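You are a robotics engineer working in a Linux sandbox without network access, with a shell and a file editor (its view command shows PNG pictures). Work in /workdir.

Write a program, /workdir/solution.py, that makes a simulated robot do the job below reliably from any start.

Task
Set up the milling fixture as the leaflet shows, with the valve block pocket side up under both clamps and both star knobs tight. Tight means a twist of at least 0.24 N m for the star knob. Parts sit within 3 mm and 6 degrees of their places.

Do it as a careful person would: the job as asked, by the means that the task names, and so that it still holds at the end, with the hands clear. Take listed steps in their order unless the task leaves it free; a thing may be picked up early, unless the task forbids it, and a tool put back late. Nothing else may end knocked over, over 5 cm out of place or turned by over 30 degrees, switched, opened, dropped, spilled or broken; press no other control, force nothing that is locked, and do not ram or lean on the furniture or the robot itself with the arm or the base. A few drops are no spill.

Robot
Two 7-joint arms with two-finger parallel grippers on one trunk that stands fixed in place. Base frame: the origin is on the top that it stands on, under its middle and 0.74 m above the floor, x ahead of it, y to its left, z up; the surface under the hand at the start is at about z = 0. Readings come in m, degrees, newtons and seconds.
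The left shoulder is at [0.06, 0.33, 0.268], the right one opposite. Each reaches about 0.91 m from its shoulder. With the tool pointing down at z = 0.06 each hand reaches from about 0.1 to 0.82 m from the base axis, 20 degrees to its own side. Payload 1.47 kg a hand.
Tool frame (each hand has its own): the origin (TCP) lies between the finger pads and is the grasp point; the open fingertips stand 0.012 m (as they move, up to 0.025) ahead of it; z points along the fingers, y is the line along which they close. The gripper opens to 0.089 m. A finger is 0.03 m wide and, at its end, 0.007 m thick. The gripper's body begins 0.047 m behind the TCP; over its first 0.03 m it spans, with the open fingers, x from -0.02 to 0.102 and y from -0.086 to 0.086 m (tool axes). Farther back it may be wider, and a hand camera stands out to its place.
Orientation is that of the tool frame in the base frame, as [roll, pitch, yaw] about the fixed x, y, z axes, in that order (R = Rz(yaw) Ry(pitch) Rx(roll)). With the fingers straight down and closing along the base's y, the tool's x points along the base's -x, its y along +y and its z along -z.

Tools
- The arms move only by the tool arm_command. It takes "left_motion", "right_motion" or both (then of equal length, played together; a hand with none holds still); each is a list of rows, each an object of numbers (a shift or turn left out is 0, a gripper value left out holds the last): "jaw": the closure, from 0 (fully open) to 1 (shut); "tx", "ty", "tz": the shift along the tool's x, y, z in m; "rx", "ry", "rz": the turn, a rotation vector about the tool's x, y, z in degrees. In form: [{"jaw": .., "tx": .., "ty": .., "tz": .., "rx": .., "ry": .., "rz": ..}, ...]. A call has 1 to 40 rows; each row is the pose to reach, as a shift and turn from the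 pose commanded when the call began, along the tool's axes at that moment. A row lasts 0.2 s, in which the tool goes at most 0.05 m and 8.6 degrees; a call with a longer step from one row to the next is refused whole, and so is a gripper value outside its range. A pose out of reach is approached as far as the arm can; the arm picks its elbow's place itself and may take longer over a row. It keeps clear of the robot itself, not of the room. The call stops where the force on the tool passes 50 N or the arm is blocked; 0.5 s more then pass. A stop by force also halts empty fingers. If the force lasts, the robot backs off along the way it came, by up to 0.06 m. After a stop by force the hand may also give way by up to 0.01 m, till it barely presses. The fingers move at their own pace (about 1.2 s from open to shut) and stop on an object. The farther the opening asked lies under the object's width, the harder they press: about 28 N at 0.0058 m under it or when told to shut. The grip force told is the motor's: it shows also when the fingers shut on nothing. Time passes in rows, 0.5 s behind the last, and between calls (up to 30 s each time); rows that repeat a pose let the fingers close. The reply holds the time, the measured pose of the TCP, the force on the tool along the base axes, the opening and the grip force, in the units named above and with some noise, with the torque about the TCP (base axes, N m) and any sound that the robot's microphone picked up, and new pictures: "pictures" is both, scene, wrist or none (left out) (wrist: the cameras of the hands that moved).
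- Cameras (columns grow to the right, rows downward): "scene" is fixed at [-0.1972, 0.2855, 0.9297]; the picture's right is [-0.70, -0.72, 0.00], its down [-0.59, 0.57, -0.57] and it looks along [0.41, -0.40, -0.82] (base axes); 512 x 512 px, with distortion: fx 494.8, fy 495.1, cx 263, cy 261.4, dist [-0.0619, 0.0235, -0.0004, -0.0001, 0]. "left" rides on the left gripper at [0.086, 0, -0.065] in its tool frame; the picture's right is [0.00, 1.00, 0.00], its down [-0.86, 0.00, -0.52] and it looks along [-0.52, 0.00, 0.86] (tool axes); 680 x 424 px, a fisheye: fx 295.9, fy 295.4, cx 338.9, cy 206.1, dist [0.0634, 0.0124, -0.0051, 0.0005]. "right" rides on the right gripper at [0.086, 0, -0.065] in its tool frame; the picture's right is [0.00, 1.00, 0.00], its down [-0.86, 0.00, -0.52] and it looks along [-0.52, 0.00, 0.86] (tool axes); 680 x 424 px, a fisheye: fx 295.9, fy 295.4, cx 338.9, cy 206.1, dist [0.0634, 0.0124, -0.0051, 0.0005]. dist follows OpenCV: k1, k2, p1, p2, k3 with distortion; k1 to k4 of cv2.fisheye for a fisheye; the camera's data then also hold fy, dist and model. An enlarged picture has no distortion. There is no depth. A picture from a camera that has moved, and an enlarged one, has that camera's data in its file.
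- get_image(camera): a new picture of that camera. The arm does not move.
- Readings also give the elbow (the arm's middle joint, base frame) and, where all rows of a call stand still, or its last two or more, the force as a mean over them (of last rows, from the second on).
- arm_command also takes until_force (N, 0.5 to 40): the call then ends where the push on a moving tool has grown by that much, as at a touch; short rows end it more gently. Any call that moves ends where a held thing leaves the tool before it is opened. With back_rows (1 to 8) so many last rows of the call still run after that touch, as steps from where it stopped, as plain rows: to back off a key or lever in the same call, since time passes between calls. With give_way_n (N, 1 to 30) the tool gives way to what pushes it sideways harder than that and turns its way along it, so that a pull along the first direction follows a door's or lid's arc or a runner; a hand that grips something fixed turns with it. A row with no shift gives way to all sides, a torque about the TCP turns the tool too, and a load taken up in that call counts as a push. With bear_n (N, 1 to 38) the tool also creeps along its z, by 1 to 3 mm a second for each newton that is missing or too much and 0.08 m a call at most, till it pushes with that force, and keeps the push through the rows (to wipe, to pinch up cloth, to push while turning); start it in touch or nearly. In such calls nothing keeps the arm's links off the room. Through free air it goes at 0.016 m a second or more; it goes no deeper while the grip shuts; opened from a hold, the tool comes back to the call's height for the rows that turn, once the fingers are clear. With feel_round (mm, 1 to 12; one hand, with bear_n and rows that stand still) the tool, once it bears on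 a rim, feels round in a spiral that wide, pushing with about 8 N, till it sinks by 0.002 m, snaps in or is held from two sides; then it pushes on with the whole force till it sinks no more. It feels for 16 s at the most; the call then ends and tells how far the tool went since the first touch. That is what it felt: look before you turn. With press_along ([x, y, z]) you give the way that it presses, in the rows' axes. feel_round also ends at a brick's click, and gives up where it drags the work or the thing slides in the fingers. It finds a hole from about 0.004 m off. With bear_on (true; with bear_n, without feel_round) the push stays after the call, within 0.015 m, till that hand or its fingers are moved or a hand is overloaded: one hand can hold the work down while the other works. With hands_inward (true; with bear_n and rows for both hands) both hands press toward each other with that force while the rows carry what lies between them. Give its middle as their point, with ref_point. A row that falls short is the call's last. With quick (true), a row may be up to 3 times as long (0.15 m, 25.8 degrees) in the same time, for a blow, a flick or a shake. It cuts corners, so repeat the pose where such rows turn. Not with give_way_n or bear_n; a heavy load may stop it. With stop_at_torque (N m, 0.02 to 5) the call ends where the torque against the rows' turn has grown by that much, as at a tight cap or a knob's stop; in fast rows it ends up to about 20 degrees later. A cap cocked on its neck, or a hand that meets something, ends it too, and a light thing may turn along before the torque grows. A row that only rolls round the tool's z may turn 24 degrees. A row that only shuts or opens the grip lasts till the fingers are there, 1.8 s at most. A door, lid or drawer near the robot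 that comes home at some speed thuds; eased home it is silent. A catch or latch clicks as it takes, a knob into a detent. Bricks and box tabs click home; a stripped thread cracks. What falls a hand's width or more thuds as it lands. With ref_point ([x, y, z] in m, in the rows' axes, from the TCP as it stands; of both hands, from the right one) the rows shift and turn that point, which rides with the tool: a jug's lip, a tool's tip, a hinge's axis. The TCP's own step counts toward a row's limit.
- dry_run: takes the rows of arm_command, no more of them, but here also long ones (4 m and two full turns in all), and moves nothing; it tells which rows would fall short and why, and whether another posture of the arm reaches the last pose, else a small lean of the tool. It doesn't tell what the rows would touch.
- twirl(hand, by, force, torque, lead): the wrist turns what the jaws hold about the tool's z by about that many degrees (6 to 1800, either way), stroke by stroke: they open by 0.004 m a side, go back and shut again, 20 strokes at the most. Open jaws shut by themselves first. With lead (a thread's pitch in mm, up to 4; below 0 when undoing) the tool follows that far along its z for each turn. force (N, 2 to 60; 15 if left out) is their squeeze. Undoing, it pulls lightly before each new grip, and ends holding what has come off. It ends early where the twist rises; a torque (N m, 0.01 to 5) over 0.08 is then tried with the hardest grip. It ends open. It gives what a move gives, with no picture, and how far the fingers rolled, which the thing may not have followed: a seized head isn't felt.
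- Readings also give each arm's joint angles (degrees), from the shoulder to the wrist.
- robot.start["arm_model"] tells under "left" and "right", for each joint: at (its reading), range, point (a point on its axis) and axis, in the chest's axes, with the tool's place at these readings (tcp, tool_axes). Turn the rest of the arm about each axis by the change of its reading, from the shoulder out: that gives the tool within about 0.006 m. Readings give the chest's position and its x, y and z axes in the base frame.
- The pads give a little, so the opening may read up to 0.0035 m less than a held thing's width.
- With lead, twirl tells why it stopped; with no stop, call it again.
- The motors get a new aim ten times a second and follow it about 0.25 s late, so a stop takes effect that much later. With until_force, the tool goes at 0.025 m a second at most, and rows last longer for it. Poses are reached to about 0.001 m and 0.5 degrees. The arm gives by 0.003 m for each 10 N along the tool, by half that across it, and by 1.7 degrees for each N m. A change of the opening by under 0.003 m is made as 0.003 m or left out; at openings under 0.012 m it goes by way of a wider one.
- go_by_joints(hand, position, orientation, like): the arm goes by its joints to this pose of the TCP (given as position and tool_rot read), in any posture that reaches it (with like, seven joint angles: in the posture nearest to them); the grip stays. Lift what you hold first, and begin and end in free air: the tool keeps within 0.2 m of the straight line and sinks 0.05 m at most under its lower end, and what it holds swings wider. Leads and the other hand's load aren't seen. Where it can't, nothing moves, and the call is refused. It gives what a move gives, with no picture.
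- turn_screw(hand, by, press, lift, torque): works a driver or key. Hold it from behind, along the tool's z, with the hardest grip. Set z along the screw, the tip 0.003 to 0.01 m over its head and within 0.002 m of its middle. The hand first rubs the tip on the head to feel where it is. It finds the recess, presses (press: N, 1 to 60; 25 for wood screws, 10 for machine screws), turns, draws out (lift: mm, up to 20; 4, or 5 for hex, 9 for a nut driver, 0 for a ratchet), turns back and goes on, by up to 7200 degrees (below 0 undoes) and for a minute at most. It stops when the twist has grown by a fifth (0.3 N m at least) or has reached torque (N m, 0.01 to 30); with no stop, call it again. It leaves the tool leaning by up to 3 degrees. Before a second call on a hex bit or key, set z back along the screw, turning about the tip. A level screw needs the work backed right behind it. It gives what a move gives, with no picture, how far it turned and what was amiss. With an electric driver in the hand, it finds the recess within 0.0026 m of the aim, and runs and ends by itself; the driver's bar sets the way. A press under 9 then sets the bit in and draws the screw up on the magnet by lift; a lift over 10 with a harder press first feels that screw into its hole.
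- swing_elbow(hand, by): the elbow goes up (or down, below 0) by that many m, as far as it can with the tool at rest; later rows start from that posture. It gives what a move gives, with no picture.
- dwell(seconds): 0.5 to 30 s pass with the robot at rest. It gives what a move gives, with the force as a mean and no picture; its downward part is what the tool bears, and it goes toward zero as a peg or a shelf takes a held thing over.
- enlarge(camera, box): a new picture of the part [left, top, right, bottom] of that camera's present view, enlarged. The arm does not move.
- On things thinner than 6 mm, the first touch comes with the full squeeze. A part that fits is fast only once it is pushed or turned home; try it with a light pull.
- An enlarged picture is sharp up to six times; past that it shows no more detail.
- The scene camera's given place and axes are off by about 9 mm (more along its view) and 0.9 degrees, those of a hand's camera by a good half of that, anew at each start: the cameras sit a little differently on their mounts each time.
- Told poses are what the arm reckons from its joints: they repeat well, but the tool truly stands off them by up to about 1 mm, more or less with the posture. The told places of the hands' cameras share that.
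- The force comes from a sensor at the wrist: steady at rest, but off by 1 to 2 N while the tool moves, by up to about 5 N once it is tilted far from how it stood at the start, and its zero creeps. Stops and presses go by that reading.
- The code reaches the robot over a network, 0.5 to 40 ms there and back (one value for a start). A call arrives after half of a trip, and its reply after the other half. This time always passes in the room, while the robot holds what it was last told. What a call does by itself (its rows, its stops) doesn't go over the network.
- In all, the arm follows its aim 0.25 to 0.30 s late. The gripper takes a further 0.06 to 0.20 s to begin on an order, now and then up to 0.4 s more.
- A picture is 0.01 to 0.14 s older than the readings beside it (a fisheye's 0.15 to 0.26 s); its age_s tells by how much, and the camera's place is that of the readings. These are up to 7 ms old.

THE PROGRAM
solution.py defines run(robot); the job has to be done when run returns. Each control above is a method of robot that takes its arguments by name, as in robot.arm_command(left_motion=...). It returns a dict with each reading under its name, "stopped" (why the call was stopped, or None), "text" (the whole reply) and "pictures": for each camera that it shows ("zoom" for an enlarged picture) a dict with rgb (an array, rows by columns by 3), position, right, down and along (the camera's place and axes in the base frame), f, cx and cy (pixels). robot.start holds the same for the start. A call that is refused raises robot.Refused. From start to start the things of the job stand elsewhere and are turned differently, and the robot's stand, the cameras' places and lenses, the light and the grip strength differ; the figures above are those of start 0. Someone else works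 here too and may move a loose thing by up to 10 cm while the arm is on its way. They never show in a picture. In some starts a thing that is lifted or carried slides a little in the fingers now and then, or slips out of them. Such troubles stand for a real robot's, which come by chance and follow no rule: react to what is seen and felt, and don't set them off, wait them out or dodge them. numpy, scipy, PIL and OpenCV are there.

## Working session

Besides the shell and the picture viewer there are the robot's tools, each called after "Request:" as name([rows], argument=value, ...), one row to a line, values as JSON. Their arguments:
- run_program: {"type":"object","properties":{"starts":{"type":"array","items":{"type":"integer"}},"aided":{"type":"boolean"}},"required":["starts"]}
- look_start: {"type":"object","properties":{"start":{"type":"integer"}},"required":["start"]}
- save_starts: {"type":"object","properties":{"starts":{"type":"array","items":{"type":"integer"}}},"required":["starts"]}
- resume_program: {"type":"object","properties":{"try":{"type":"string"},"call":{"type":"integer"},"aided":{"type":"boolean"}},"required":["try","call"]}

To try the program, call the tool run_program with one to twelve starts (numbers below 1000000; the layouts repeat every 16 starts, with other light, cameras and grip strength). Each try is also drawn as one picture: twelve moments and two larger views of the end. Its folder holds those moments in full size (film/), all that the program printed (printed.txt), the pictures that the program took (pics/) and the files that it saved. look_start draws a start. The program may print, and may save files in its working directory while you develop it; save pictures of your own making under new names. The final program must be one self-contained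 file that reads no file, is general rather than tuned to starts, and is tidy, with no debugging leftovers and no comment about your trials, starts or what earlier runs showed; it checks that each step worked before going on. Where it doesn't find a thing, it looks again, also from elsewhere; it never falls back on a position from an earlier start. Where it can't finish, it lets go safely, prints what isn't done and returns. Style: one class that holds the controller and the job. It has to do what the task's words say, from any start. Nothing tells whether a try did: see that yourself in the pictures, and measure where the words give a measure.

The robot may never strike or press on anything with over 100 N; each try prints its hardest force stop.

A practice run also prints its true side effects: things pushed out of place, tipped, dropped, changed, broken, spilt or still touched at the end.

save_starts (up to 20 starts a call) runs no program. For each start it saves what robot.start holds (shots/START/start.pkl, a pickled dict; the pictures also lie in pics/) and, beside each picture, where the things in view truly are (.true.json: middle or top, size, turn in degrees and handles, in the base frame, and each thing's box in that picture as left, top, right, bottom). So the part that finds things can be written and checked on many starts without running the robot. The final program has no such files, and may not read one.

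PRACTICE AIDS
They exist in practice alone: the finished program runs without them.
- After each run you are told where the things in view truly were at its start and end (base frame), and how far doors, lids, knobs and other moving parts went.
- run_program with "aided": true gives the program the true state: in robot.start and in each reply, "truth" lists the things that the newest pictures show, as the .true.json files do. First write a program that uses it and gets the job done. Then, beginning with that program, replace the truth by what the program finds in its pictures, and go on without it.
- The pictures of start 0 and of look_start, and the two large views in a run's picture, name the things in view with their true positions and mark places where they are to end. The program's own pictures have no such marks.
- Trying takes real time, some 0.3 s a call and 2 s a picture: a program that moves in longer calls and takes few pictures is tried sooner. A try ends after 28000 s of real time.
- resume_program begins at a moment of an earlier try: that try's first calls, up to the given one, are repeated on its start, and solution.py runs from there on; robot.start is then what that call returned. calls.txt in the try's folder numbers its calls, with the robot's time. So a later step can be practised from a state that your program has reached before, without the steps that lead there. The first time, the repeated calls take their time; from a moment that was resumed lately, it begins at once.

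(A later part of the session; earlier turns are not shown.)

```bash
cd /workdir && cat src/35_edges.py src/40_furniture.py
```

```text
    # ---------------------------------------------------------------------------------- edge fitting

    @staticmethod
    def colours(view):
        """The picture as log brightness and two log colour ratios."""
        if "colours" not in view.cache:
            red, green, blue = cv2.split(np.log(view.lens["rgb"].astype(np.float32) + 16))
            view.cache["colours"] = cv2.merge([(red + green + blue) / 3, red - blue, 2 * green - red - blue])
        return view.cache["colours"]

    def edge_map(self, view, level):
        """Edge strength, and edge direction as a doubled-angle vector, at a pyramid level."""
        if level not in view.cache:
            image = self.colours(view) * np.float32([1, 0.7, 0.4])
            for _ in range(level):
                image = cv2.pyrDown(image)
            image = cv2.GaussianBlur(image, (0, 0), 1.1 if level == 0 else 0.7)
            gx, gy = (cv2.Sobel(image, cv2.CV_32F, k, 1 - k, scale=1 / 8) for k in (1, 0))
            xx, xy, yy = (gx * gx).sum(2), (gx * gy).sum(2), (gy * gy).sum(2)
            floor = max(2.5 * np.sqrt(np.percentile((xx + yy)[::3, ::3], 40)), 0.008 * 1.4 ** level)
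            soft = cv2.morphologyEx(xx + yy, cv2.MORPH_OPEN, cv2.getStructuringElement(cv2.MORPH_ELLIPSE, (9, 9)))
            floor = floor ** 2 + 3 * np.minimum(soft, 4 * floor ** 2)
            view.cache[level] = Record(strength=np.sqrt((xx + yy) / floor),
                                       direction=cv2.merge([xx - yy, 2 * xy]) / (xx + yy + floor)[..., None],
                                       tensor=cv2.merge([xx, xy, yy]) / floor[..., None])
        return view.cache[level]

    @staticmethod
    def sample(image, pixels):
        """Bilinear values of an image at pixels (n x m x 2); zero outside it."""
        pixels = np.clip(pixels, -9, 9999).astype(np.float32)
        return np.concatenate([cv2.remap(image, pixels[k:k + 30000], None, cv2.INTER_LINEAR)
                               for k in range(0, len(pixels), 30000)])

    def paint(self, view, mask, frame, clouds, value=1):
        """Fills the outlines of convex point clouds, given in a frame, into a mask of the picture."""
        to_camera = inverse(self.camera(view)) @ frame
        for cloud in clouds:
            points = apply(to_camera, cloud)
            points = points[points[:, 2] > 0.004]
            if len(points) > 2:
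                outline = cv2.convexHull(np.clip(self.pixels(view.lens, points), -2e4, 2e4).astype(np.int32))
                cv2.fillConvexPoly(mask, outline, value)
        return mask

    def blank(self, view):
        return np.zeros(view.lens["rgb"].shape[:2], np.uint8)

    def unobstructed(self, view):
        """Where the picture shows the room rather than the hand or what it holds."""
        if "open" not in view.cache:
            mask = self.paint(view, self.blank(view), view.tool, [box_points(b, 10) for b in finger_boxes(view.gap) + [HAND_BOXES[0]]])
            if view.held:
                self.paint(view, mask, view.tool @ view.held.in_hand, view.held.part.shape.corners)
            for hand, angles in view.joints.items():
                joints = self.chain(hand, angles[None])[1][0]
                self.paint(view, mask, np.eye(4), [(joints[pair, None] + LINK_BALL).reshape(-1, 3)
                                                   for pair in ([1, 2], [2, 3], [3, 4])])
            rows, columns = np.indices(mask.shape)
            rim = norm(self.pixels(view.lens, np.array([np.tan(LENS_FIELD), 0, 1])) - (view.lens["cx"], view.lens["cy"]))
            mask[np.hypot(columns - view.lens["cx"], rows - view.lens["cy"]) > rim] = 1
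            spread = view.lens["f"] * (0.02 if view.hand in self.calibrated else 0.07)
            view.cache["open"] = (cv2.distanceTransform(1 - mask, cv2.DIST_L2, 3) > spread).astype(np.float32)
        return view.cache["open"]

    def outline(self, view, thing, frame, others=(), limit=400):
        """The edge points of a thing that a view should show, in the thing's frame, with their weights."""
        model = thing.shape
        eye = apply(inverse(frame), self.camera(view)[:3, 3])
        sight = unit(eye - model.points)
        one, other = (model.one * sight).sum(1), (model.other * sight).sum(1)
        rim = (one > 0) != (other > 0)
        chosen = np.flatnonzero(rim | (model.sharp & (one > 0.1) & (other > 0.1)))
        weights = (model.length * np.where(rim, 1, 0.5) * norm(np.cross(model.tangents, sight)))[chosen]
        if len(chosen) > limit:
            marks = np.cumsum(weights)
            chosen = chosen[np.searchsorted(marks, (np.arange(limit) + 0.5) * marks[-1] / limit)]
            weights = np.full(limit, marks[-1] / limit)
        rays = model.points[chosen, None] + sight[chosen, None] * RAY_STEPS[:, None]
        seen = distance(model.solids, rays).min(1) > -0.8 * MM
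        chosen, weights, rays = chosen[seen], weights[seen], rays[seen]
        across = unit(np.cross(model.tangents[chosen], unit(eye - model.middle)))
        weights = weights / (0.4 + 2 * (across @ across.T) ** 16 @ weights / (weights.sum() + 1e-9))
        seen = np.ones(len(chosen), bool)
        for blocker in others:
            if blocker is not thing and norm(middle(blocker) - frame[:3, 3]) < blocker.shape.reach + 2 * model.reach + 0.05:
                seen &= distance(blocker.shape.solids, apply(inverse(blocker.pose) @ frame, rays)).min(1) > -0.5 * MM
        return Record(points=model.points[chosen[seen]], tangents=model.tangents[chosen[seen]], weights=weights[seen],
                      whole=weights.sum())

    def drawn(self, view, outline, frames):
        """Pixels of an outline at several poses, with the edge normals there."""
        frames = inverse(self.camera(view)) @ np.asarray(frames)
        turn = frames[:, :3, :3].transpose(0, 2, 1)
        points = outline.points @ turn + frames[:, None, :3, 3]
        pixels = self.pixels(view.lens, points)
        along = unit(self.pixels(view.lens, points + 0.3 * MM * outline.tangents @ turn) - pixels)
        return pixels, along[..., ::-1] * (1, -1)

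    def agreement(self, view, pixels, normals, level):
        """How well the picture's edges lie along model edges, point by point, from -1 to 1."""
        found = self.sample(self.edge_map(view, level).direction, pixels / 2 ** level)
        x, y = normals[..., 0], normals[..., 1]
        return found[..., 0] * (x * x - y * y) + found[..., 1] * 2 * x * y

    def openness(self, view, thing, pixels):
        if view.held and thing is view.held.part:
            return self.sample(np.ones_like(self.unobstructed(view)), pixels)
        return self.sample(self.unobstructed(view), pixels)

    def scale(self, view, point):
        """Pixels per metre at a point."""
        return view.lens["f"] / norm(self.camera(view)[:3, 3] - point)

    def match(self, view, thing, frame, others=()):
        """The mean edge agreement of a thing at a pose, the share of it in view, and its length in view (mm)."""
        outline = self.outline(view, thing, frame, others)
        if len(outline.points) < 5:
            return Record(score=0.0, share=0.0, length=0.0)
        pixels, normals = self.drawn(view, outline, [frame])
        weights = outline.weights * self.openness(view, thing, pixels)[0]
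        level = int(self.scale(view, frame[:3, 3]) > 5000)
        shifts = np.array([-1, 0, 1])[:, None, None] * 2 ** level
        score = self.agreement(view, pixels + shifts * normals, normals, level).max(0)
        return Record(score=score @ weights / (weights.sum() + 1e-9), share=weights.sum() / outline.whole,
                      length=weights.sum())

    def sweep(self, view, thing, frames, axes, span, others=(), step=None):
        """Slides each pose along two axes (base frame) over a span; gives the best place and score of each."""
        scale = self.scale(view, frames[0][:3, 3])
        step = step or max(span / 14, 1.2 / scale)
        level = int(np.clip(np.log2(step * scale / 1.1), 0, 4))
        ticks = np.arange(-int(span / step), int(span / step) + 1) * step
        grid = np.stack(np.meshgrid(ticks, ticks), -1).reshape(-1, 2)
        found = []
        for frame in frames:
            outline = self.outline(view, thing, frame, others, 110)
            if len(outline.points) < 5:
                continue
            pixels, normals = self.drawn(view, outline, [frame] + [shifted(frame, axis * MM) for axis in axes])
            spots = pixels[0] + np.tensordot(grid / MM, pixels[1:] - pixels[0], 1)
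            weights = outline.weights * self.openness(view, thing, spots)
            scores = (self.agreement(view, spots, normals[0], level) * weights).sum(1)
            scores /= np.maximum(weights.sum(1), max(0.7 * outline.weights.sum(), 0.4 * outline.whole))
            found.append((scores.max(), shifted(frame, grid[scores.argmax()] @ np.asarray(axes))))
        return sorted(found, key=lambda entry: -entry[0])

    def edge_hits(self, view, thing, frame, others, reach):
        """For the visible edge points of a thing, the nearest clear edge of the picture within `reach` pixels."""
        outline = self.outline(view, thing, frame, others)
        if len(outline.points) == 0:
            return Record(points=np.zeros((0, 3)), normals=np.zeros((0, 2)), pixels=np.zeros((0, 2)), weights=np.zeros(0))
        pixels, normals = (values[0] for values in self.drawn(view, outline, [frame]))
        level = int(np.clip(np.log2(reach / 3), 0, 3))
        ticks = np.linspace(-reach, reach, 25)
        tensor = self.sample(self.edge_map(view, level).tensor, (pixels[:, None] + ticks[:, None] * normals[:, None]) / 2 ** level)
        x, y = normals[:, :1], normals[:, 1:]
        across = np.sqrt(np.maximum(tensor[..., 0] * x * x + 2 * tensor[..., 1] * x * y + tensor[..., 2] * y * y, 0))
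        clean = across ** 2 / (tensor[..., 0] + tensor[..., 2] + 1)
        peak = (across[:, 1:-1] >= across[:, :-2]) & (across[:, 1:-1] > across[:, 2:])
        merit = peak * (clean ** 2 * across ** 0.3 * np.exp(-(ticks / reach) ** 2))[:, 1:-1]
        row, best = np.arange(len(pixels)), merit.argmax(1) + 1
        before, at, after = (across[row, best + k] for k in (-1, 0, 1))
        offset = ticks[best] + (ticks[1] - ticks[0]) * np.clip(0.5 * (before - after) / (before - 2 * at + after - 1e-9), -1, 1)
        weights = outline.weights / outline.weights.mean() * peak[row, best - 1] * clean[row, best] ** 2
        return Record(points=outline.points, normals=normals, pixels=pixels + offset[:, None] * normals,
                      weights=weights * self.openness(view, thing, pixels[None])[0])

    def settle(self, views, thing, poses, spread, others=(), reach=2 * MM):
        """Fits parameters, held near zero by their spreads, so that a thing's edges meet those of the pictures.

        `poses(values)` gives the thing's pose as each of the views should show it.
        """
        spread = np.array(spread, float)
        values = np.zeros(len(spread))
        for stage in (1, 0.6, 0.35, 0.2, 0.0, 0.0):
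            frames = poses(values)
            reaches = [max(stage * reach * self.scale(view, frame[:3, 3]), 2.0) for view, frame in zip(views, frames)]
            hits = [self.edge_hits(view, thing, frame, others, r) for view, frame, r in zip(views, frames, reaches)]
            weights = np.concatenate([hit.weights for hit in hits])

            def misses(trial):
                return np.concatenate([((self.project(view, apply(frame, hit.points)) - hit.pixels) * hit.normals).sum(1) / (0.3 * r)
                                       for view, frame, hit, r in zip(views, poses(trial), hits, reaches)])

            miss = misses(values)
            slope = np.stack([(misses(values + 0.01 * step) - miss) / 0.01 for step in np.diag(spread)], 1)
            change = np.zeros(len(spread))
            for _ in range(6):
                trust = EDGE_TRUST * weights / (1 + (miss + slope @ change) ** 2) ** 2
                change = -np.linalg.solve(slope.T * trust @ slope + np.eye(len(spread)), slope.T * trust @ miss + values / spread)
            values = values + change * spread
        return values

    def refine(self, views, thing, frame, spread, others=(), reach=2 * MM):
        """The pose that fits best; the spreads are for shifts along and turns about the base axes."""
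        spread = np.maximum(np.array(spread, float), 1e-4) * np.r_[[MM] * 3, [np.radians(1)] * 3]
        pivot = pose(apply(frame, thing.shape.middle))

        def moved(values):
            return pivot @ twist(values) @ inverse(pivot) @ frame

        return moved(self.settle(views, thing, lambda values: [moved(values)] * len(views), spread, others, reach))

    # ---------------------------------------------------------------------- plate, holder and leaflet

    def plan_view(self, view, height, step=1.5 * MM):
        """The bench as seen on a level plane: its colours, where they are valid, and the pixels' places."""
        x, y = np.meshgrid(np.arange(0.0, 0.62, step), np.arange(-0.85, 0.85, step))
        places = np.stack([x, y, np.full_like(x, height)], -1)
        pixels = self.project(view, places)
        return self.sample(self.colours(view), pixels), self.sample(self.unobstructed(view), pixels) > 0.99, places

    def spot_plate(self, view):
        """The plate's pose from the pattern of its dark holes and screws, or None."""
        colours, valid, places = self.plan_view(view, PLATE_TOP * MM)
        light = cv2.GaussianBlur(colours[..., 0], (0, 0), 1.5)
        dark = cv2.morphologyEx(light, cv2.MORPH_BLACKHAT, np.ones((13, 13), np.uint8))
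        dark = cv2.GaussianBlur(dark, (0, 0), 1.5) * cv2.erode(valid.astype(np.uint8), np.ones((9, 9), np.uint8))
        peaks = (dark == cv2.dilate(dark, np.ones((11, 11), np.uint8))) & (dark > 0.2) & (places[..., 0] < 0.45)
        spots = (places[peaks][:, :2] @ (1, 1j))[np.argsort(-dark[peaks])[:120]]
        pattern = PLATE_MARKS[:, :2] @ (1, 1j)
        best = (6.5, None)
        for a, b in zip(*np.nonzero(np.triu(np.abs(pattern[:, None] - pattern)) > 0.11)):
            ratio = (spots - spots[:, None]) / (pattern[b] - pattern[a])
            first, second = np.nonzero(np.abs(np.abs(ratio) - 1) < 0.05)
            if len(first):
                laid = spots[first, None] + ratio[first, second, None] * (pattern - pattern[a])
                scores = (1 - (np.abs(laid[..., None] - spots).min(2) / 0.006) ** 2).clip(0).sum(1)
                if scores.max() > best[0]:
                    k = scores.argmax()
                    origin = spots[first[k]] - ratio[first[k], second[k]] * pattern[a]
                    best = (scores[k], pose((origin.real, origin.imag, 0), np.degrees(np.angle(ratio[first[k], second[k]]))))
        return best[1]

    def dark_disc(self, view, place, radius):
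        """The pixel at the middle of a level dark disc near a place, or None if it isn't seen whole."""
        step = 0.2 * MM
        ticks = np.arange(-75, 76) * step
        pixels = self.project(view, place + np.stack([*np.meshgrid(ticks, ticks), np.zeros((151, 151))], -1))
        valid = self.sample(self.unobstructed(view), pixels) > 0.99
        if not valid[50:100, 50:100].all():
            return None
        light = np.exp(cv2.GaussianBlur(self.sample(self.colours(view), pixels)[..., 0], (0, 0), 1.0))
        dark = (light < (np.percentile(light[50:100, 50:100], 10) + np.median(light[valid])) / 2) | ~valid
        labels = cv2.connectedComponents(dark.astype(np.uint8))[1]
        label = np.bincount(labels[50:100, 50:100].ravel(), minlength=2)[1:].argmax() + 1
        rims = cv2.findContours((labels == label).astype(np.uint8), cv2.RETR_EXTERNAL, cv2.CHAIN_APPROX_NONE)[0]
        if not rims or len(rims[0]) < 40:
            return None
        centre = cv2.fitEllipse(rims[0])[0]
        radii = norm(rims[0][:, 0] - centre) * step
        if abs(radii.mean() - radius) > 0.9 * MM or radii.std() > 0.3 * MM:
            return None
        return self.project(view, place + np.r_[(np.array(centre) - 75) * step, 0])

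    def spot_holder(self, view):
        """The holder's pose from its blue top, or None unless all of it is in view."""
        colours, valid, places = self.plan_view(view, HOLDER_TOP * MM)
        blue = (colours[..., 1] < np.median(colours[valid][:, 1]) - 0.65) & valid
        count, labels, stats, _ = cv2.connectedComponentsWithStats(blue.astype(np.uint8))
        if count < 2:
            return None
        top = places[labels == 1 + stats[1:, cv2.CC_STAT_AREA].argmax()]
        (x, y), sides, yaw = cv2.minAreaRect(top[:, :2].astype(np.float32) * 1000)
        if norm(np.sort(sides) - (170, 210)) > 22:
            return None
        holder = self.thing("holder", None)
        starts = [pose((x * MM, y * MM, 0), yaw + 90 * (sides[1] > sides[0]) + half) for half in (0, 180)]
        frames = [self.refine([view], holder, self.sweep(view, holder, [start], np.eye(3)[:2], 0.014)[0][1],
                              (8, 8, 4, 0, 0, 3), reach=5 * MM) for start in starts]
        return max(frames, key=lambda frame: self.match(view, holder, frame).score)

    def spot_leaflet(self, views):
        """The pose of the leaflet's sheet, which leans back behind the plate, and how well it matches."""
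        leaflet = self.thing("leaflet", None)
        behind = self.plate.pose[:3, 3] * (1, 1, 0)
        frames = np.array([pose(behind + (x, y, 0), yaw, -LEAFLET_SLOPE) for x in np.arange(0.10, 0.33, 0.008)
                           for y in np.arange(-0.24, 0.24, 0.008) for yaw in np.arange(-16, 17, 2.0)])
        scores = np.zeros(len(frames))
        for view in views:
            outline = self.outline(view, leaflet, frames[len(frames) // 2], limit=60)
            pixels, normals = self.drawn(view, outline, frames)
            scores += (self.agreement(view, pixels, normals, 1) * self.openness(view, leaflet, pixels)).mean(1)
        found = []
        for k in np.argsort(-scores)[:6]:
            frame = self.refine(views, leaflet, frames[k], (10, 10, 3, 0, 1, 3), reach=0.008)
            matches = [self.match(view, leaflet, frame) for view in views]
            found.append((sum(m.score * m.share for m in matches) / max(sum(m.share for m in matches), 0.8), frame))
        return max(found, key=lambda entry: entry[0])

    def calibrate(self, hand, views):
        """Finds how a hand's camera truly sits, and with it the plate, from views of the plate's holes."""
        seen = []
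        for view in views:
            frame = self.spot_plate(view)
            if frame is not None:
                discs = [(mark[:3], self.dark_disc(view, apply(frame, mark[:3]), mark[3])) for mark in PLATE_MARKS]
                discs = [disc for disc in discs if disc[1] is not None]
                if len(discs) >= 5:
                    seen.append((view, *map(np.array, zip(*discs))))
        if len(seen) < 3:
            return False
        flat = pose(self.plate.pose[:3, 3] * (1, 1, 0), heading(self.plate.pose[:3, 0]))
        spread = np.r_[[6 * MM] * 3, [0.012] * 3, 0.02, 0.02, 0.5 * MM, 0.002, 0.002, 0.05,
                       np.tile([0.3 * MM] * 3 + [0.0006] * 3, len(seen))]

        def misses(values):
            errors = values[12:].reshape(-1, 6)
            return np.concatenate([(self.pixels(view.lens, apply(inverse(view.told @ twist(error) @ twist(values[:6]))
                                                                 @ flat @ twist(values[6:12]), marks)) - pixels).ravel() / 0.4
                                   for (view, marks, pixels), error in zip(seen, errors)] + [values / spread])

        fit = least_squares(misses, np.zeros(len(spread)), x_scale=spread)
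        fit = least_squares(misses, fit.x, x_scale=spread, loss="soft_l1", f_scale=2)
        self.last_fit = (fit, seen)
        if np.median(np.abs(fit.fun)) > 1.5:
            return False
        self.mount_errors[hand] = twist(fit.x[:6])
        self.plates[hand] = self.plate.pose = flat @ twist(fit.x[6:12])
        self.calibrated.add(hand)
        return True
```

```bash
cd /workdir && cat src/42_parts.py src/45_survey.py
```

```text
    # ---------------------------------------------------------------------------------- loose parts

    def bench_mask(self, view):
        """Where a picture shows the bench, the plate or the holder."""
        if "bench" not in view.cache:
            mask = self.blank(view)
            for thing in self.fixed + [self.leaflet]:
                self.paint(view, mask, thing.pose, thing.shape.corners)
            x, y, _ = self.on_level(view, np.dstack(np.indices(mask.shape)[::-1]), 0.02).transpose(2, 0, 1)
            mask[(x < 0) | (x > self.wall - 0.03) | (np.abs(y) > BENCH_HALF_WIDTH)] = 1
            view.cache["bench"] = (cv2.dilate(mask, np.ones((11, 11), np.uint8)) == 0) & (self.unobstructed(view) > 0)
        return view.cache["bench"]

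    def silhouette(self, view, thing, margin=0.0, clouds=None):
        """The pixels that a thing covers, grown or shrunk by a margin in m."""
        mask = self.paint(view, self.blank(view), thing.pose, thing.shape.corners if clouds is None else clouds)
        margin *= self.scale(view, middle(thing))
        if margin < 0:
            return cv2.distanceTransform(mask, cv2.DIST_L2, 3) > -margin
        return cv2.distanceTransform(1 - mask, cv2.DIST_L2, 3) <= margin

    def foreground(self, view):
        """The pixels whose colour marks a part: red, yellow, or greyer than the bench or the holder."""
        if "foreground" in view.cache:
            return view.cache["foreground"]
        colours = cv2.GaussianBlur(self.colours(view), (0, 0), 2)
        seen = self.bench_mask(view)
        bare = seen & ~self.silhouette(view, self.plate, 3 * MM) & ~self.silhouette(view, self.holder, 3 * MM)
        if bare.mean() > 0.1:
            self.bench_colours[view.hand] = np.median(colours[bare], 0)
        usual = self.bench_colours.get(view.hand, np.median(colours, (0, 1)))
        plain = (bare & (norm((colours - usual)[..., 1:]) < 0.15))[..., None]
        local = cv2.resize(np.dstack([(colours - usual) * plain, plain]).astype(np.float32), (64, 64), interpolation=cv2.INTER_AREA)
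        local = cv2.resize(cv2.GaussianBlur(local, (0, 0), 5), plain.shape[1::-1])
        light, warm, green = (colours - usual - local[..., :3] / (local[..., 3:] + 0.01)).transpose(2, 0, 1)
        grey = bare & (warm < -0.065)
        top = seen & self.silhouette(view, self.holder, -3 * MM, self.holder.shape.corners[:1])
        if top.any():
            grey |= top & (warm > np.median(warm[top]) + 0.3) & (light > np.median(light[top]) - 0.1)
        marks = [apply(pose(mark[:3]), ring(mark[3] + 3 * MM, 0)) for mark in PLATE_MARKS]
        top = seen & self.silhouette(view, self.plate, -4 * MM, [self.plate.shape.corners[0] * (1, 1, 0) + UP * PLATE_TOP * MM])
        top &= ~self.silhouette(view, self.plate, 2.5 * MM, self.plate.shape.corners[1:] + marks)
        grey |= top & (cv2.dilate(self.edge_map(view, 0).strength, np.ones((5, 5), np.uint8)) > 3)
        red, yellow = seen & (warm > 0.25) & (green < -0.35), seen & (green > 0.17)
        view.cache["foreground"] = Record(red=red, yellow=yellow, grey=grey & ~red & ~yellow, light=light)
        return view.cache["foreground"]

    def placings(self, view, part, pixel):
        """Groups of poses in which a part seen at a pixel may rest: on the bench, the plate or the holder."""
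        heights = [0.0]
        for thing, top in ((self.plate, PLATE_TOP * MM), (self.holder, HOLDER_TOP * MM)):
            place = apply(inverse(thing.pose), self.on_level(view, pixel, top + 0.01))
            outside = np.max(np.abs(place[:2]) - thing.shape.hull[:, :2].max(0))
            heights = heights * int(outside > -0.03) + [top] * int(outside < 0.01)
        for tilt in RESTS[part.kind]:
            period = 180 if "pin" in part.kind and tilt else 360 if tilt % 180 else PERIODS.get(part.kind, 1)
            for height in heights:
                level = apply(resting(part.kind, (0, 0, height), 0, tilt), part.shape.hull)[:, 2].max()
                place = np.r_[self.on_level(view, pixel, level)[:2], height]
                yield [resting(part.kind, place, yaw, tilt) for yaw in range(0, period, 12)]

    def pinpoint(self, views, thing, frame, others, span=5 * MM):
        """A part's pose on its support, from a rough one."""
        pivot = pose(apply(frame, thing.shape.middle))
        turns = np.arange(-9, 10, 3) if thing.kind in PERIODS or abs(frame[2, 2]) < 0.9 else (0,)
        frames = [pivot @ pose(yaw=turn) @ inverse(pivot) @ frame for turn in turns]
        step = max(span / 12, 1.3 / self.scale(views[0], pivot[:3, 3]))
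        found = self.sweep(views[0], thing, frames, np.eye(3)[:2], span, others, step)
        return self.refine(views, thing, found[0][1], (2, 2, 0.2, 0, 0, 3 * (len(turns) > 1)), others, 1.5 * MM) if found else frame

    def identify(self, view, blob, others, second=None):
        """The part that best accounts for a blob, if need be with a second view of it; None if none does."""
        guesses, spot = [], blob.pixel[::-1]
        for kind in blob.kinds:
            part = self.thing(kind, None)
            for frames in self.placings(view, part, blob.pixel):
                found = self.sweep(view, part, frames, np.eye(3)[:2], max(0.014, 0.8 * part.shape.reach), others)
                guesses += [(score, self.thing(kind, frame)) for score, frame in found[:2 if len(frames) > 9 else 1]]
            for x, y in {"washer": HOLDER_PEGS, "thin pin": HOLDER_HOLES}.get(kind, ()):
                height = PEG_TOP if kind == "washer" else HOLDER_FLOOR
                guesses.append((1.0, self.thing(kind, self.holder.pose @ pose(np.array([x, y, height]) * MM))))
        guesses = [guess for guess in guesses if guess[0] > 0.2 and self.silhouette(view, guess[1], 5 * MM)[spot]]
        parts = []
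        for score, part in sorted(guesses, key=lambda guess: -guess[0])[:12]:
            part.stowed = score == 1.0
            part.pose = self.pinpoint([view], part, part.pose, others)
            part.match = self.match(view, part, part.pose, others)
            if part.match.share < 0.35 or not part.stowed and max(overlap(part, other) for other in others) > 3.5 * MM:
                continue
            part.cover = self.silhouette(view, part, 1.5 * MM)[blob.mask].mean()
            part.merit = part.match.score + 0.4 * part.cover + 0.04 * np.log(part.match.length + 1) + 0.05 * part.stowed
            if second:
                backing = self.match(second, part, self.pinpoint([second], part, part.pose, others, 3 * MM), others)
                part.merit += 0.7 * min(1, 2 * backing.share) * (backing.score - 0.5)
            parts.append(part)
            log('      guess', part.kind, round(part.pose[2, 2], 1), middle(part), part.match, part.cover, part.merit)  #dbg
        return max(parts, key=lambda part: part.merit, default=None)

    def blobs(self, view):
        """The marked patches of a view that no known part accounts for, one by one, with the kinds they may be."""
        marked = self.foreground(view)
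        rest = marked.red | marked.yellow | marked.grey
        inner = cv2.distanceTransform(np.pad(self.unobstructed(view), 1).astype(np.uint8), cv2.DIST_L2, 3)[1:-1, 1:-1]
        scale = self.scale(view, self.on_level(view, np.array(rest.shape[::-1]) / 2, 0.02)) * MM
        explained = []
        for _ in range(16):
            for part in self.parts:
                if not any(part is other for other in explained) and not (self.held and part is self.held.part):
                    rest &= ~self.silhouette(view, part, 4 * MM)
                    explained.append(part)
            _, peak, _, pixel = cv2.minMaxLoc(cv2.GaussianBlur(rest.astype(np.float32), (0, 0), 3 * scale) * rest)
            if peak < 0.25:
                return
            colour = next(mask for mask in (marked.red, marked.yellow, marked.grey) if mask[pixel[::-1]])
            labels = cv2.connectedComponents((rest & colour).astype(np.uint8))[1]
            mask = labels == labels[pixel[::-1]]
            depth = cv2.distanceTransform(mask.astype(np.uint8), cv2.DIST_L2, 3)
            core = np.argwhere(depth > 0.8 * depth.max())[:, ::-1]
            pixel = tuple(map(int, core[norm(core - core.mean(0)).argmin()]))
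            area, dark = mask.sum() / scale ** 2, np.median(marked.light[mask]) < -0.15
            kinds = (["knob"] if colour is marked.red else ["button"] if colour is marked.yellow else
                     ["thick pin", "thin pin", "post", "ball", "washer"] * int(area < 2500)
                     + ["clamp"] * int(area > 400 and dark) + ["block"] * int(area > 900))
            count = len(self.parts)
            yield Record(view=view, pixel=pixel, mask=mask, kinds=kinds, area=area, whole=inner[mask].min() > 3,
                         place=self.on_level(view, pixel, 0.025))
            if len(self.parts) == count or not self.silhouette(view, self.parts[-1], 4 * MM)[pixel[::-1]]:
                rest &= ~mask

    # --------------------------------------------------------------------------------------- survey

    def look_from(self, viewpoints, points=None):
        """A picture from the first of the viewpoints that a hand gets to, or None."""
        for viewpoint in viewpoints[:4]:
            if self.travel(viewpoint.hand, viewpoint.tool):
                return self.photograph(viewpoint.hand, points)
        return None

    def overview(self, y, hands=HANDS):
        return self.look_from(self.viewpoints(np.array([0.31, y, 0]), 0.55, 0, hands, lowest=0.36))

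    def calibrate_on_plate(self, hand):
        """Looks at the plate from different sides and distances until the hand's camera is calibrated."""
        views, yaws = [], []
        for k, (along, span, slant) in enumerate(CALIBRATION_VIEWS):
            target = apply(self.plate.pose, (along, 0, PLATE_TOP * MM))
            viewpoints = self.viewpoints(target, span, slant, [hand], lowest=0.15)
            viewpoints.sort(key=lambda v: v.cost + sum(1.5 * np.exp(-(wrap(yaw_and_lean(v.tool)[0] - yaw) / 60) ** 2)
                                                       for yaw in yaws))
            view = self.look_from(viewpoints, apply(self.plate.pose, self.plate.shape.hull))
            if view:
                views.append(view)
                yaws.append(yaw_and_lean(view.tool)[0])
            if k >= 4 and self.calibrate(hand, views):
                return

    def find_holder(self, views):
        """Finds the holder in the given overviews, or else in new ones."""
        middle_y = self.plate.pose[1, 3]
        for view in [*views, -0.3, 0.3, 0.0, -0.45, 0.45]:
            if isinstance(view, float):
                view = self.overview(np.clip(middle_y + view, -0.6, 0.6))
            frame = view and self.spot_holder(view)
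            if frame is not None:
                self.holder = self.thing("holder", pose(frame[:3, 3] * (1, 1, 0), heading(frame[:3, 0])))
                return
        raise Unfinished("the parts holder was not found")

    def survey(self):
        """Finds the plate, the leaflet and the holder, and calibrates both cameras."""
        for hand in HANDS:
            self.move(hand, shifted(self.tool(hand), UP * max(0.0, 0.33 - self.tool(hand)[2, 3])))
        views = []
        for hand in HANDS * 2:
            side = np.sign(self.bases[hand][1])
            for y in (0.1, -0.15, 0.35) if self.plate is None else ():
                views.append(self.overview(side * y, [hand]))
                frame = views[-1] and self.spot_plate(views[-1])
                if frame is not None:
                    self.plate = self.thing("plate", frame)
                    break
            if self.plate and hand not in self.calibrated:
                behind = self.plate.pose[:3, 3] * (1, 1, 0) + (0.16, 0, 0)
                self.leaflet = self.thing("leaflet", pose(behind, 0, -LEAFLET_SLOPE))
                views.append(self.overview(self.plate.pose[1, 3] + 0.1 * side, [hand]))
                self.calibrate_on_plate(hand)
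        if len(self.calibrated) < 2:
            raise Unfinished("the base plate was not found")
        views = [Record(**{**vars(view), "cache": {}}) for view in views if view]
        score, frame = self.spot_leaflet(views)
        for y in (0.0, -0.2, 0.2):
            if score < 0.7:
                views += filter(None, [self.overview(self.plate.pose[1, 3] + y)])
                score, frame = self.spot_leaflet(views)
        self.leaflet.pose = frame
        self.find_holder(views[::-1])
        log('survey', self.plates, 'leaflet', score, frame[:3, 3], 'holder', self.holder.pose[:3, 3])  #dbg

    def study(self, view, second=None):
        """Takes note of the parts that a view shows; `second` is an earlier view of the place looked at."""
        if self.match(view, self.holder, self.holder.pose).share > 0.55:
            frame = self.refine([view], self.holder, self.holder.pose, (3, 3, 0, 0, 0, 1), self.parts, 4 * MM)
            if self.match(view, self.holder, frame, self.parts).score > 0.55:
                self.holder.pose = frame
        marked = self.foreground(view)
        for part in self.loose():
            mask = self.silhouette(view, part, 1.5 * MM)
            if (self.match(view, part, part.pose, self.things()).share > 0.9 and self.bench_mask(view)[mask].all()
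                    and (marked.red | marked.yellow | marked.grey)[mask].mean() < 0.01):
                log('  gone', part.kind, middle(part))  #dbg
                self.forget(part)
        for blob in self.blobs(view):
            aimed = second is not None and norm(blob.place - second.place) < 0.04
            part = None
            if blob.whole or aimed:
                part = self.identify(view, blob, [self.plate, self.holder] + self.parts, second.view if aimed else None)
            if part and aimed:
                sure = part.match.score > 0.45 and part.merit > 0.85
            else:
                sure = part and part.match.score > 0.75 and (part.stowed or part.kind in ("knob", "button", "clamp", "block"))
            log('  blob', blob.place, round(blob.area), blob.whole, aimed, part and (part.kind, round(part.pose[2, 2], 1), middle(part), part.match.score, part.merit), sure)  #dbg
            if sure:
                self.parts.append(part)
            else:
                self.doubt(blob, aimed)

    def doubt(self, blob, looked):
        """Keeps a blob that is not understood for a closer look."""
        same = next((doubt for doubt in self.doubts if norm(doubt.place - blob.place) < 0.03), None)
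        if same is None:
            blob.looks = []
            self.doubts.append(blob)
        elif blob.whole and (looked or not same.whole):
            vars(same).update(vars(blob))

    def inspect(self, doubt):
        """A close, slanting look at a doubtful blob, from a side not tried yet."""
        target = doubt.place * (1, 1, 0) + UP * 0.015
        viewpoints = self.viewpoints(target, 0.27, 24)
        viewpoints.sort(key=lambda v: v.cost + sum(2 * np.exp(-(wrap(yaw_and_lean(v.tool)[0] - yaw) / 70) ** 2)
                                                   for yaw in doubt.looks))
        view = self.look_from(viewpoints, target + ring(0.06 + 0.04 * (doubt.area > 900 or not doubt.whole), 0))
        doubt.looks.append(yaw_and_lean(view.tool)[0] if view else 0.0)
        if view:
            self.study(view, Record(**vars(doubt)))

    def loose(self, kind=None):
        return [part for part in self.parts if not part.seated and kind in (None, part.kind)
                and not (self.held and part is self.held.part)]

    def forget(self, part):
        self.parts = [other for other in self.parts if other is not part]

    def missing(self):
        kinds = [seat[0] for seat in SEATS]
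        return {kind for kind in kinds if kinds.count(kind) > sum(part.kind == kind for part in self.parts)}

    def search(self, focus, spread, pictures=34):
        """Looks over the bench, first round a focus, until no part is missing."""
        grid = np.array([(x, y, 0.02) for x in np.arange(0.04, 0.63, 0.02) for y in np.arange(-0.8, 0.81, 0.02)])
        grid = grid[np.min([distance(thing.shape.solids, apply(inverse(thing.pose), grid))
                            for thing in self.fixed + [self.leaflet]], 0) > 0.01]
        prior = 0.02 + np.exp(-norm((grid - focus)[:, :2] / spread) ** 2 / 2)
        nearby = (norm(grid[::3, None] - grid) < 0.15) * prior
        unseen, here = np.ones(len(grid)), focus
        self.doubts = []
        for _ in range(pictures):
            if not self.missing():
                return
            pending = [doubt for doubt in self.doubts if len(doubt.looks) < (1 if unseen @ prior > 0.05 * prior.sum() else 3)
                       and all(distance(part.shape.solids, apply(inverse(part.pose), doubt.place)) > 0.012 for part in self.parts)]
            close = [doubt for doubt in pending if doubt.whole or unseen[norm(grid - doubt.place).argmin()] < 0.3
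                     or unseen @ prior < 0.15 * prior.sum()]
            if close:
                doubt = min(close, key=lambda doubt: norm(doubt.place - here) + len(doubt.looks))
                log('inspect', doubt.place)  #dbg
                self.inspect(doubt)
                continue
            here = grid[::3][np.argmax(nearby @ unseen * np.exp(-norm(grid[::3] - here)))] * (1, 1, 0)
            log('tile', here, unseen @ prior / prior.sum(), self.missing())  #dbg
            view = self.look_from(self.viewpoints(here, 0.44, lowest=0.2), here + ring(0.175, 0))
            unseen[norm(grid - here) < 0.12] *= 0.5
            if view:
                self.study(view)
                inner = cv2.erode(np.pad(self.unobstructed(view), 1), np.ones((61, 61), np.uint8))[1:-1, 1:-1]
                unseen *= 1 - 0.97 * self.sample(inner * self.bench_mask(view), self.project(view, grid)[None])[0]
```

```bash
cd /workdir && cat src/50_plan.py; cat dev/dbg.py dev/viz.py dev/t10.py dev/truth.py dev/mont.py
```

```text
    # ------------------------------------------------------------------------------- grasp planning

    @staticmethod
    def alike(kind, frame):
        """The poses in which a part looks the same; one that lies gets those with its y level."""
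        axis, flips = frame[:3, 2], [np.eye(4)]
        if "pin" in kind or kind == "washer":
            flips.append(pose(2 * SHAPES[kind].middle, tilt=180))
        if PERIODS.get(kind) == 360:
            return [frame]
        if abs(axis[2]) > 0.95:
            frames = [frame @ pose(yaw=yaw) for yaw in range(0, 360, PERIODS.get(kind, 10))]
        else:
            level = pose(frame[:3, 3], heading(axis), np.degrees(np.arccos(axis[2])))
            frames = [level, level @ pose(yaw=180)]
        return [one @ flip for flip in flips for one in frames]

    def styles(self, part, grip, lean, source, target, floors):
        """Ways for the pads to sit on a part at one lean, cheapest first: in-hand poses with their costs.

        `floors` are the heights that the fingers have to stay above at the source and at the target.
        """
        tip = fingertip(grip.width)
        centre = apply(inverse(grip.frame), part.shape.middle)
        turn = tool_pose((0, 0, 0), 0, lean)
        touch = (grip.touch - grip.touch.mean(0)) @ turn[:3, :3]
        side, depth = (values.ravel() * MM for values in np.meshgrid(np.arange(-40, 41, 2.0), np.arange(-20, 36, 0.7)))
        u, w = touch[:, 0] + side[:, None], depth[:, None] - touch[:, 2]
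        weights = ((np.minimum(PAD_HALF_WIDTH - np.abs(u), np.minimum(w, PAD_LENGTH - w)) / MM - 0.5) / 2.5).clip(0, 1)
        total = weights.sum(1) + 1e-9
        mean_u, mean_w = (weights * u).sum(1) / total, (weights * w).sum(1) / total
        length = np.sqrt(12 * (weights * ((u - mean_u[:, None]) ** 2 + (w - mean_w[:, None]) ** 2)).sum(1) / total)
        places = grip.touch.mean(0) - np.c_[side, 0 * side, tip - depth] @ turn[:3, :3].T
        arms = places + np.c_[mean_u, 0 * side, tip - mean_w] @ turn[:3, :3].T - centre
        costs = (grip.cost + 6 * MM / (length + 1e-6) + 3 / np.sqrt(total) + 0.4 * (mean_u / PAD_HALF_WIDTH) ** 2
                 + 0.1 * np.abs(side) / PAD_HALF_WIDTH)
        lows = []
        corners = np.array([(x, 0, z) for x in (-PAD_HALF_WIDTH, PAD_HALF_WIDTH) for z in (tip, tip - PAD_LENGTH)])
        for frame, floor in zip((source, target), floors):
            frame = frame @ grip.frame
            lows.append(apply(frame, places[:, None] + corners @ turn[:3, :3].T)[..., 2].min(1) - floor)
            costs += 0.2 * (norm((arms @ frame[:3, :3].T)[:, :2]) / 0.012) ** 2
        costs[total < 2] = np.inf
        chosen = set()
        for lane in (side == 0, (side < -5 * MM) & (side > -13 * MM), (side > 5 * MM) & (side < 13 * MM), side < -13 * MM, side > 13 * MM):
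            for first in FINGER_HEIGHTS:
                for second in FINGER_HEIGHTS:
                    allowed = np.where(lane & (lows[0] >= first) & (lows[1] >= second), costs, np.inf)
                    chosen |= {allowed.argmin()} if allowed.min() < 6 else set()
        return [Record(in_hand=inverse(grip.frame @ shifted(turn, places[k])), cost=costs[k], side=side[k]) for k in chosen]

    def best_pose(self, hand, part, tools, costs, width, limit):
        """The cheapest of some tool poses at which the hand has room, with the opening to use there."""
        order = [k for k in np.argsort(costs) if costs[k] < limit]
        rises = np.array([0, 0.012, 0.03, 0.055])
        best = None
        for batch in (order[:5], order[5:]):
            if not batch or (best and best.cost < costs[batch[0]] + 0.1):
                continue
            near = tools[batch]
            fingers, body = (cloud @ near[:, :3, :3].transpose(0, 2, 1) + near[:, None, :3, 3] for cloud in self.hand_points(width + 6 * MM))
            fine = self.room(hand, fingers + UP * 0.5 * MM, [part]) > 0
            if not fine.any():
                continue
            batch, near, fingers, body = np.array(batch)[fine], near[fine], fingers[fine], body[fine]
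            beside = self.room(hand, np.concatenate([fingers + UP * rise for rise in (4 * MM, 0.03)], 1), [part], table=False)
            around = self.room(hand, np.concatenate([body + UP * rise for rise in rises[::3]], 1), [part])
            totals = costs[batch] + 1.2 * np.exp(-beside / (2 * MM)) + 1.5 * np.exp(-around / (8 * MM))
            totals[(beside < 0) | (around < 4 * MM)] = np.inf
            k = totals.argmin()
            if totals[k] < limit and (best is None or totals[k] < best.cost):
                best = Record(tool=near[k], cost=totals[k], index=batch[k],
                              opening=min(FULL_GAP, width + 6 * MM + np.clip(2 * beside[k] - 3 * MM, 0, 6 * MM)))
        return best

    def plan(self, part, source, targets, floor, hands=HANDS, upright=False, limit=9.0):
        """The best way to take a part from a pose to one of the target poses (with their costs), or None.

        `floor` is the height that the fingers stay above at the target; `upright` asks for a straight, central grip.
        """
        sources = np.array(self.alike(part.kind, source))
        frames, extras = (np.array(values) for values in zip(*targets))
        ground = HOLDER_TOP * MM if part.stowed and part.kind != "washer" else apply(source, part.shape.hull)[:, 2].min()
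        options = []
        for grip in GRIPS[part.kind]:
            for lean in (0,) if upright else range(-180, 180, 5):
                ends = []
                for poses in (sources, frames):
                    tools = poses @ grip.frame @ tool_pose(grip.touch.mean(0), 0, lean)
                    leans = np.degrees(np.arctan2(tools[:, 2, 0], -tools[:, 2, 2]))
                    kept = np.flatnonzero((np.abs(tools[:, 2, 1]) < 0.25) & (leans > -36) & (leans < 71))
                    ends.append(Record(index=kept, tools=tools[kept], leans=leans[kept], costs={}))
                if not all(len(end.index) for end in ends):
                    continue
                least = [np.abs(end.leans).argmin() for end in ends]
                slant = [end.leans[k] for end, k in zip(ends, least)]
                if abs(slant[0] - slant[1]) < 20 and lean % 10:
                    continue
                base = sum(0.35 * (value / 35) ** 2 + 0.003 * abs(value) for value in slant)
                for style in self.styles(part, grip, lean, sources[ends[0].index[least[0]]], frames[ends[1].index[least[1]]], (ground, floor)):
                    if not (upright and style.side):
                        options.append((base + style.cost, grip, style, ends))
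        best = None
        for cost, grip, style, ends in sorted(options, key=lambda option: option[0]):
            if cost > limit:
                break
            if distance(part.shape.solids, apply(inverse(style.in_hand), self.hand_points(grip.width)[1])).min() < 2 * MM:
                continue
            width = grip.width + (5 * MM if part.kind == "knob" else 0)
            for hand in hands:
                total, found = cost + 0.25 * (hand in self.parked), []
                for end, poses, extra in zip(ends, (sources, frames), (np.zeros(len(sources)), extras)):
                    if hand not in end.costs:
                        end.costs[hand] = self.awkwardness(hand, part, end.tools) + extra[end.index]
                if total + sum(end.costs[hand].min() for end in ends) > limit:
                    continue
                for end, poses in zip(ends, (sources, frames)):
                    choice = self.best_pose(hand, part, poses[end.index] @ inverse(style.in_hand), end.costs[hand], width, limit - total)
                    if choice is None:
                        break
                    found.append(choice)
                    total += choice.cost
                else:
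                    limit = total - 0.05
                    best = Record(hand=hand, cost=total, in_hand=style.in_hand, width=grip.width, pick=found[0], place=found[1],
                                  target=frames[ends[1].index[found[1].index]])
        return best

    def awkwardness(self, hand, part, tools):
        """What it costs an arm to take tool poses: its posture, room for its wrist, and failures near them."""
        angles, costs = self.postures(hand, np.r_[tools, tools + shifted(np.zeros((4, 4)), UP * 0.05)])
        costs = costs.reshape(2, -1).max(0)
        joints = self.chain(hand, angles[:len(tools)])[1]
        links = np.concatenate([np.linspace(joints[:, a], joints[:, b], 5, axis=1) for a, b in ((3, 4), (4, 6))], 1)
        costs[self.room(hand, links, [self.fixed[1 + HANDS.index(hand)]]) < 0.055] = np.inf
        for side, tool in part.failures:
            if side == hand:
                turned = np.degrees(np.arccos(((np.einsum("nij,ij->n", tools[:, :3, :3], tool[:3, :3]) - 1) / 2).clip(-1, 1)))
                costs += 2.5 * np.exp(-(turned / 35) ** 2) * (norm(tools[:, :3, 3] - tool[:3, 3]) < 0.05)
        return costs

    def plan_seat(self, part, source, seat, hands=HANDS, limit=9.0):
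        frame = self.plate.pose @ seat.pose
        floor = max(frame[2, 3], self.plate.pose[2, 3] + PLATE_TOP * MM)
        frames = [frame @ pose(yaw=yaw) for yaw in range(0, 360, 10)] if part.kind == "knob" else self.alike(part.kind, frame)
        return self.plan(part, source, [(one, 0.0) for one in frames], floor, hands, part.kind == "knob", limit)

    def plan_relay(self, part, seat):
        """The best way to put a part down on a free spot, a step nearer to its seat."""
        tilt = np.degrees(np.arccos(part.pose[2, 2].clip(-1, 1)))
        if "pin" in part.kind or part.kind == "washer":
            tilt = min(tilt, 180 - tilt)
        spots = np.array([(x, y, 0.0) for x in np.arange(0.2, 0.53, 0.02) for y in np.arange(-0.66, 0.67, 0.02)])
        free = self.room("left", spots[:, None] + UP * 0.012, [part], table=False) - part.shape.reach
        straight = np.array([tool_pose(spot + UP * 0.03, heading(spot)) for spot in spots])
        goal = (self.plate.pose @ seat.pose)[:3, 3]
        costs = 2 * np.exp(-free / 0.015) + 1.5 * norm(spots - middle(part)) + 0.7 * norm(spots - goal)
        reach = []
        for hand in HANDS:
            outward = np.array([tool_pose(place + UP * 0.03, heading(place - self.bases[hand]), -10) for place in [goal, *spots]])
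            ease = self.postures(hand, outward)[1]
            reach.append(ease[0] + ease[1:] + 6 * np.abs(norm(spots - self.bases[hand]) - 0.43).clip(0.08))
        costs += np.min(reach, 0)
        costs[free < 0.012] = np.inf
        chosen = []
        for k in np.argsort(costs):
            if len(chosen) < 7 and np.isfinite(costs[k]) and all(norm(spots[k] - spots[other]) > 0.09 for other in chosen):
                chosen.append(k)
        for rest in (90, 180) if tilt > 135 else (0, 90) if tilt > 30 else (0,):
            targets = [(frame, 0.6 * (costs[k] - costs[chosen[0]])) for k in chosen for yaw in range(0, 360, 20)
                       for frame in self.alike(part.kind, resting(part.kind, spots[k], yaw, rest))[:2 if rest == 90 else 1]]
            plan = self.plan(part, part.pose, targets, 0.0, limit=14.0) if targets else None
            if plan:
                return plan
        return None



import pickle, time, traceback, os
np.set_printoptions(suppress=True, linewidth=200, precision=4)
LOG = []
def _f(x):
    if isinstance(x, Record): return '{' + ' '.join(f'{k}={_f(v)}' for k, v in vars(x).items()) + '}'
    if isinstance(x, dict): return '{' + ' '.join(f'{k}={_f(v)}' for k, v in x.items()) + '}'
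    if isinstance(x, np.ndarray) and x.shape == (4, 4): return f'<{(x[:3, 3] * 1000).round(1)} yaw {yaw_and_lean(x)[0]:.1f} lean {yaw_and_lean(x)[1]:.1f}>' if x[2, 2] < 0 else f'<{(x[:3, 3] * 1000).round(1)} yaw {heading(x[:3, 0]):.1f} z {x[:3, 2].round(3)}>'
    if isinstance(x, (float, np.floating)): return f'{x:.4g}'
    if isinstance(x, (tuple, list)): return '(' + ', '.join(map(_f, x)) + ')'
    return str(x)
def log(*a):
    line = ' '.join(map(_f, a))
    if os.environ.get('SHOWLOG'): print(line)
    elif LOG:
        with open('log.txt', 'a') as f: f.write(line + '\n')
import sys,pickle,time,json,glob; sys.path.insert(0,'/workdir/dev')
from job import *
from mont import show
np.set_printoptions(suppress=True,linewidth=170,precision=4)
def overlay(J,v,things,crop=None,size=480,gain=1.0,others=()):
    im=v.lens['rgb']
    if crop is None: x0,y0,s=0,0,size/im.shape[1]; H=int(im.shape[0]*s)
    else:
        c=J.project(v,crop[0]); r=crop[1]*J.scale(v,crop[0]); x0,y0=c-r; s=size/2/r; H=size
    M=np.array([[s,0,-x0*s],[0,s,-y0*s]])
    out=cv2.warpAffine(im,M,(size,H),flags=cv2.INTER_CUBIC)
    out=(255*(out/255.*gain).clip(0,1)**0.75).astype(np.uint8)
    for t in things:
        o=J.outline(v,t,t.pose,others,limit=2000)
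        if len(o.points)==0: continue
        p=(J.project(v,apply(t.pose,o.points))-(x0,y0))*s
        for x,y in p:
            if 0<=x<size and 0<=y<H: cv2.circle(out,(int(x*16),int(y*16)),8,(0,255,0),-1,cv2.LINE_AA,4)
    return out
def load(d):
    V,start=pickle.load(open(d+'/survey.pkl','rb'))
    J=FixtureJob(Record(start=start)); return J,V
def fmt(f): return None if f is None else f"{(f[:3,3]*1000).round(1)} yaw {heading(f[:3,0]):.2f} z {f[:3,2].round(4)}"
import os
def prepared(d):
    J,V=load(d)
    over=[v for v in V if v.tag=='over']
    for v in over:
        f=J.spot_plate(v)
        if f is not None: J.plate=J.thing('plate',f); break
    for h in HANDS: J.calibrate(h,[v for v in V if v.tag=='cal' and v.hand==h])
    for v in V: v.cache={}
    return J,V
from truth import truth,NAMES
def furnished(d):
    J,V=prepared(d); over=[v for v in V if v.tag=='over']
    J.leaflet=J.thing('leaflet',J.spot_leaflet(over)[1])
    hs=[h for h in (J.spot_holder(v) for v in over) if h is not None]
    J.holder=J.thing('holder',hs[-1])
    return J,V
def true_parts(J,n):
    out=[]
    for t in truth(n):
        k=NAMES[t['name']]
        if k in RESTS:
            f=resting(k,(t['centre'][0],t['centre'][1],max(0,t['foot_top_z'][0]) if t['tilt']==0 else 0),t['yaw'],t['tilt'])
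            out.append(J.thing(k,f)); out[-1].t=t
    return out
from viz import *
import job
PL={0:(.23,-.15),4:(.28,-.25),7:(.28,-.25),12:(.28,-.15),14:(.28,.15),2:(.28,.05)}
LY={}
def scene(n):
    d=f'../runs/011_start{n}'; J,V=furnished(d); P=true_parts(J,n)
    for p in P:
        if p.kind in('clamp','block'): p.pose=resting(p.kind,middle(p)*(1,1,0),p.t['yaw']+180,0)
        if p.kind=='knob': p.pose=resting(p.kind,middle(p)*(1,1,0),p.t['yaw']+30,0)
        if p.t['tilt']==90: p.pose=resting(p.kind,middle(p)*(1,1,0),p.t['yaw']+90,90)
        p.stowed=p.kind in('washer','thin pin')
    J.parts=P; J.plate.pose=pose((*PL[n],0),90)
    h=[t for t in truth(n) if 'holder' in t['name']]
    if h: J.holder.pose=pose((*h[0]['centre'][:2],0),h[0]['yaw'])
    return J
def desc(pl):
    return None if pl is None else f"{pl.hand} c={pl.cost:.2f} w={pl.width*1000:.0f} pick {job._f(pl.pick.tool)} {pl.pick.cost:.1f} o={pl.pick.opening*1000:.0f} place {job._f(pl.place.tool)} {pl.place.cost:.1f}"
if __name__=='__main__':
  for n in map(int,sys.argv[1:]):
    J=scene(n); print('== layout',n)
    for kind,pos,yaw,depth in SEATS:
        seat=Record(kind=kind,pose=pose(np.array(pos)*MM,yaw),depth=depth*MM)
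        part=J.loose(kind)[0]
        for step in range(4):
            t=time.time(); pl=J.plan_seat(part,part.pose,seat,limit=6.5); print(kind,round(part.pose[2,2]),f'{time.time()-t:.1f}s',desc(pl))
            if pl: break
            t=time.time(); pl=J.plan_relay(part,seat); print('   relay',f'{time.time()-t:.1f}s',desc(pl))
            if pl is None: break
            part.pose=pl.target; part.stowed=False
        part.pose=J.plate.pose@seat.pose; part.seated=True
import json,glob,numpy as np
NAMES={'rest button':'button','thick locating pin':'thick pin','thin locating pin':'thin pin','tooling ball':'ball','valve block':'block','heel post':'post','strap clamp':'clamp','thick washer':'washer','star knob':'knob','fixture parts holder':'holder','leaflet':'leaflet'}
def truth(n):
    out={}
    for f in glob.glob(f'/workdir/shots/{n%16}/pics/*.true.json'):
        d=json.load(open(f)); d=d if isinstance(d,list) else d.get('things',d)
        for t in d: out[(t['name'],tuple(t['centre']))]=t
    return list(out.values())
if __name__=='__main__':
    import matplotlib; matplotlib.use('Agg')
import cv2,glob,numpy as np,sys
def mont(ims,cols,out,w=None):
    if w: ims=[cv2.resize(i,(w,int(i.shape[0]*w/i.shape[1])),interpolation=cv2.INTER_AREA) for i in ims]
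    H=max(i.shape[0] for i in ims);W=max(i.shape[1] for i in ims)
    rows=(len(ims)+cols-1)//cols
    M=np.zeros((H*rows,W*cols,3),np.uint8)
    for k,i in enumerate(ims): M[k//cols*H:k//cols*H+i.shape[0],k%cols*W:k%cols*W+i.shape[1]]=i
    cv2.imwrite(out,M)
if __name__=='__main__':
    cols=int(sys.argv[1]); w=int(sys.argv[2]); f=sys.argv[3:]
    rot=False
    if f[0]=='rot': rot=True; f=f[1:]
    ims=[]
    for x in f:
        i=cv2.imread(x)
        if rot: i=cv2.rotate(i,cv2.ROTATE_180)
        cv2.putText(i,x.split('/')[-1][:-4],(4,18),0,0.6,(0,255,255),1); ims.append(i)
    mont(ims,cols,'/workdir/tmp/a.png',w)

def show(ims,cols=1,w=None,out='/workdir/tmp/a.png'):
    mont([np.ascontiguousarray(i[...,::-1]) if i.ndim==3 else np.dstack([i]*3).astype(np.uint8) for i in ims],cols,out,w)
```

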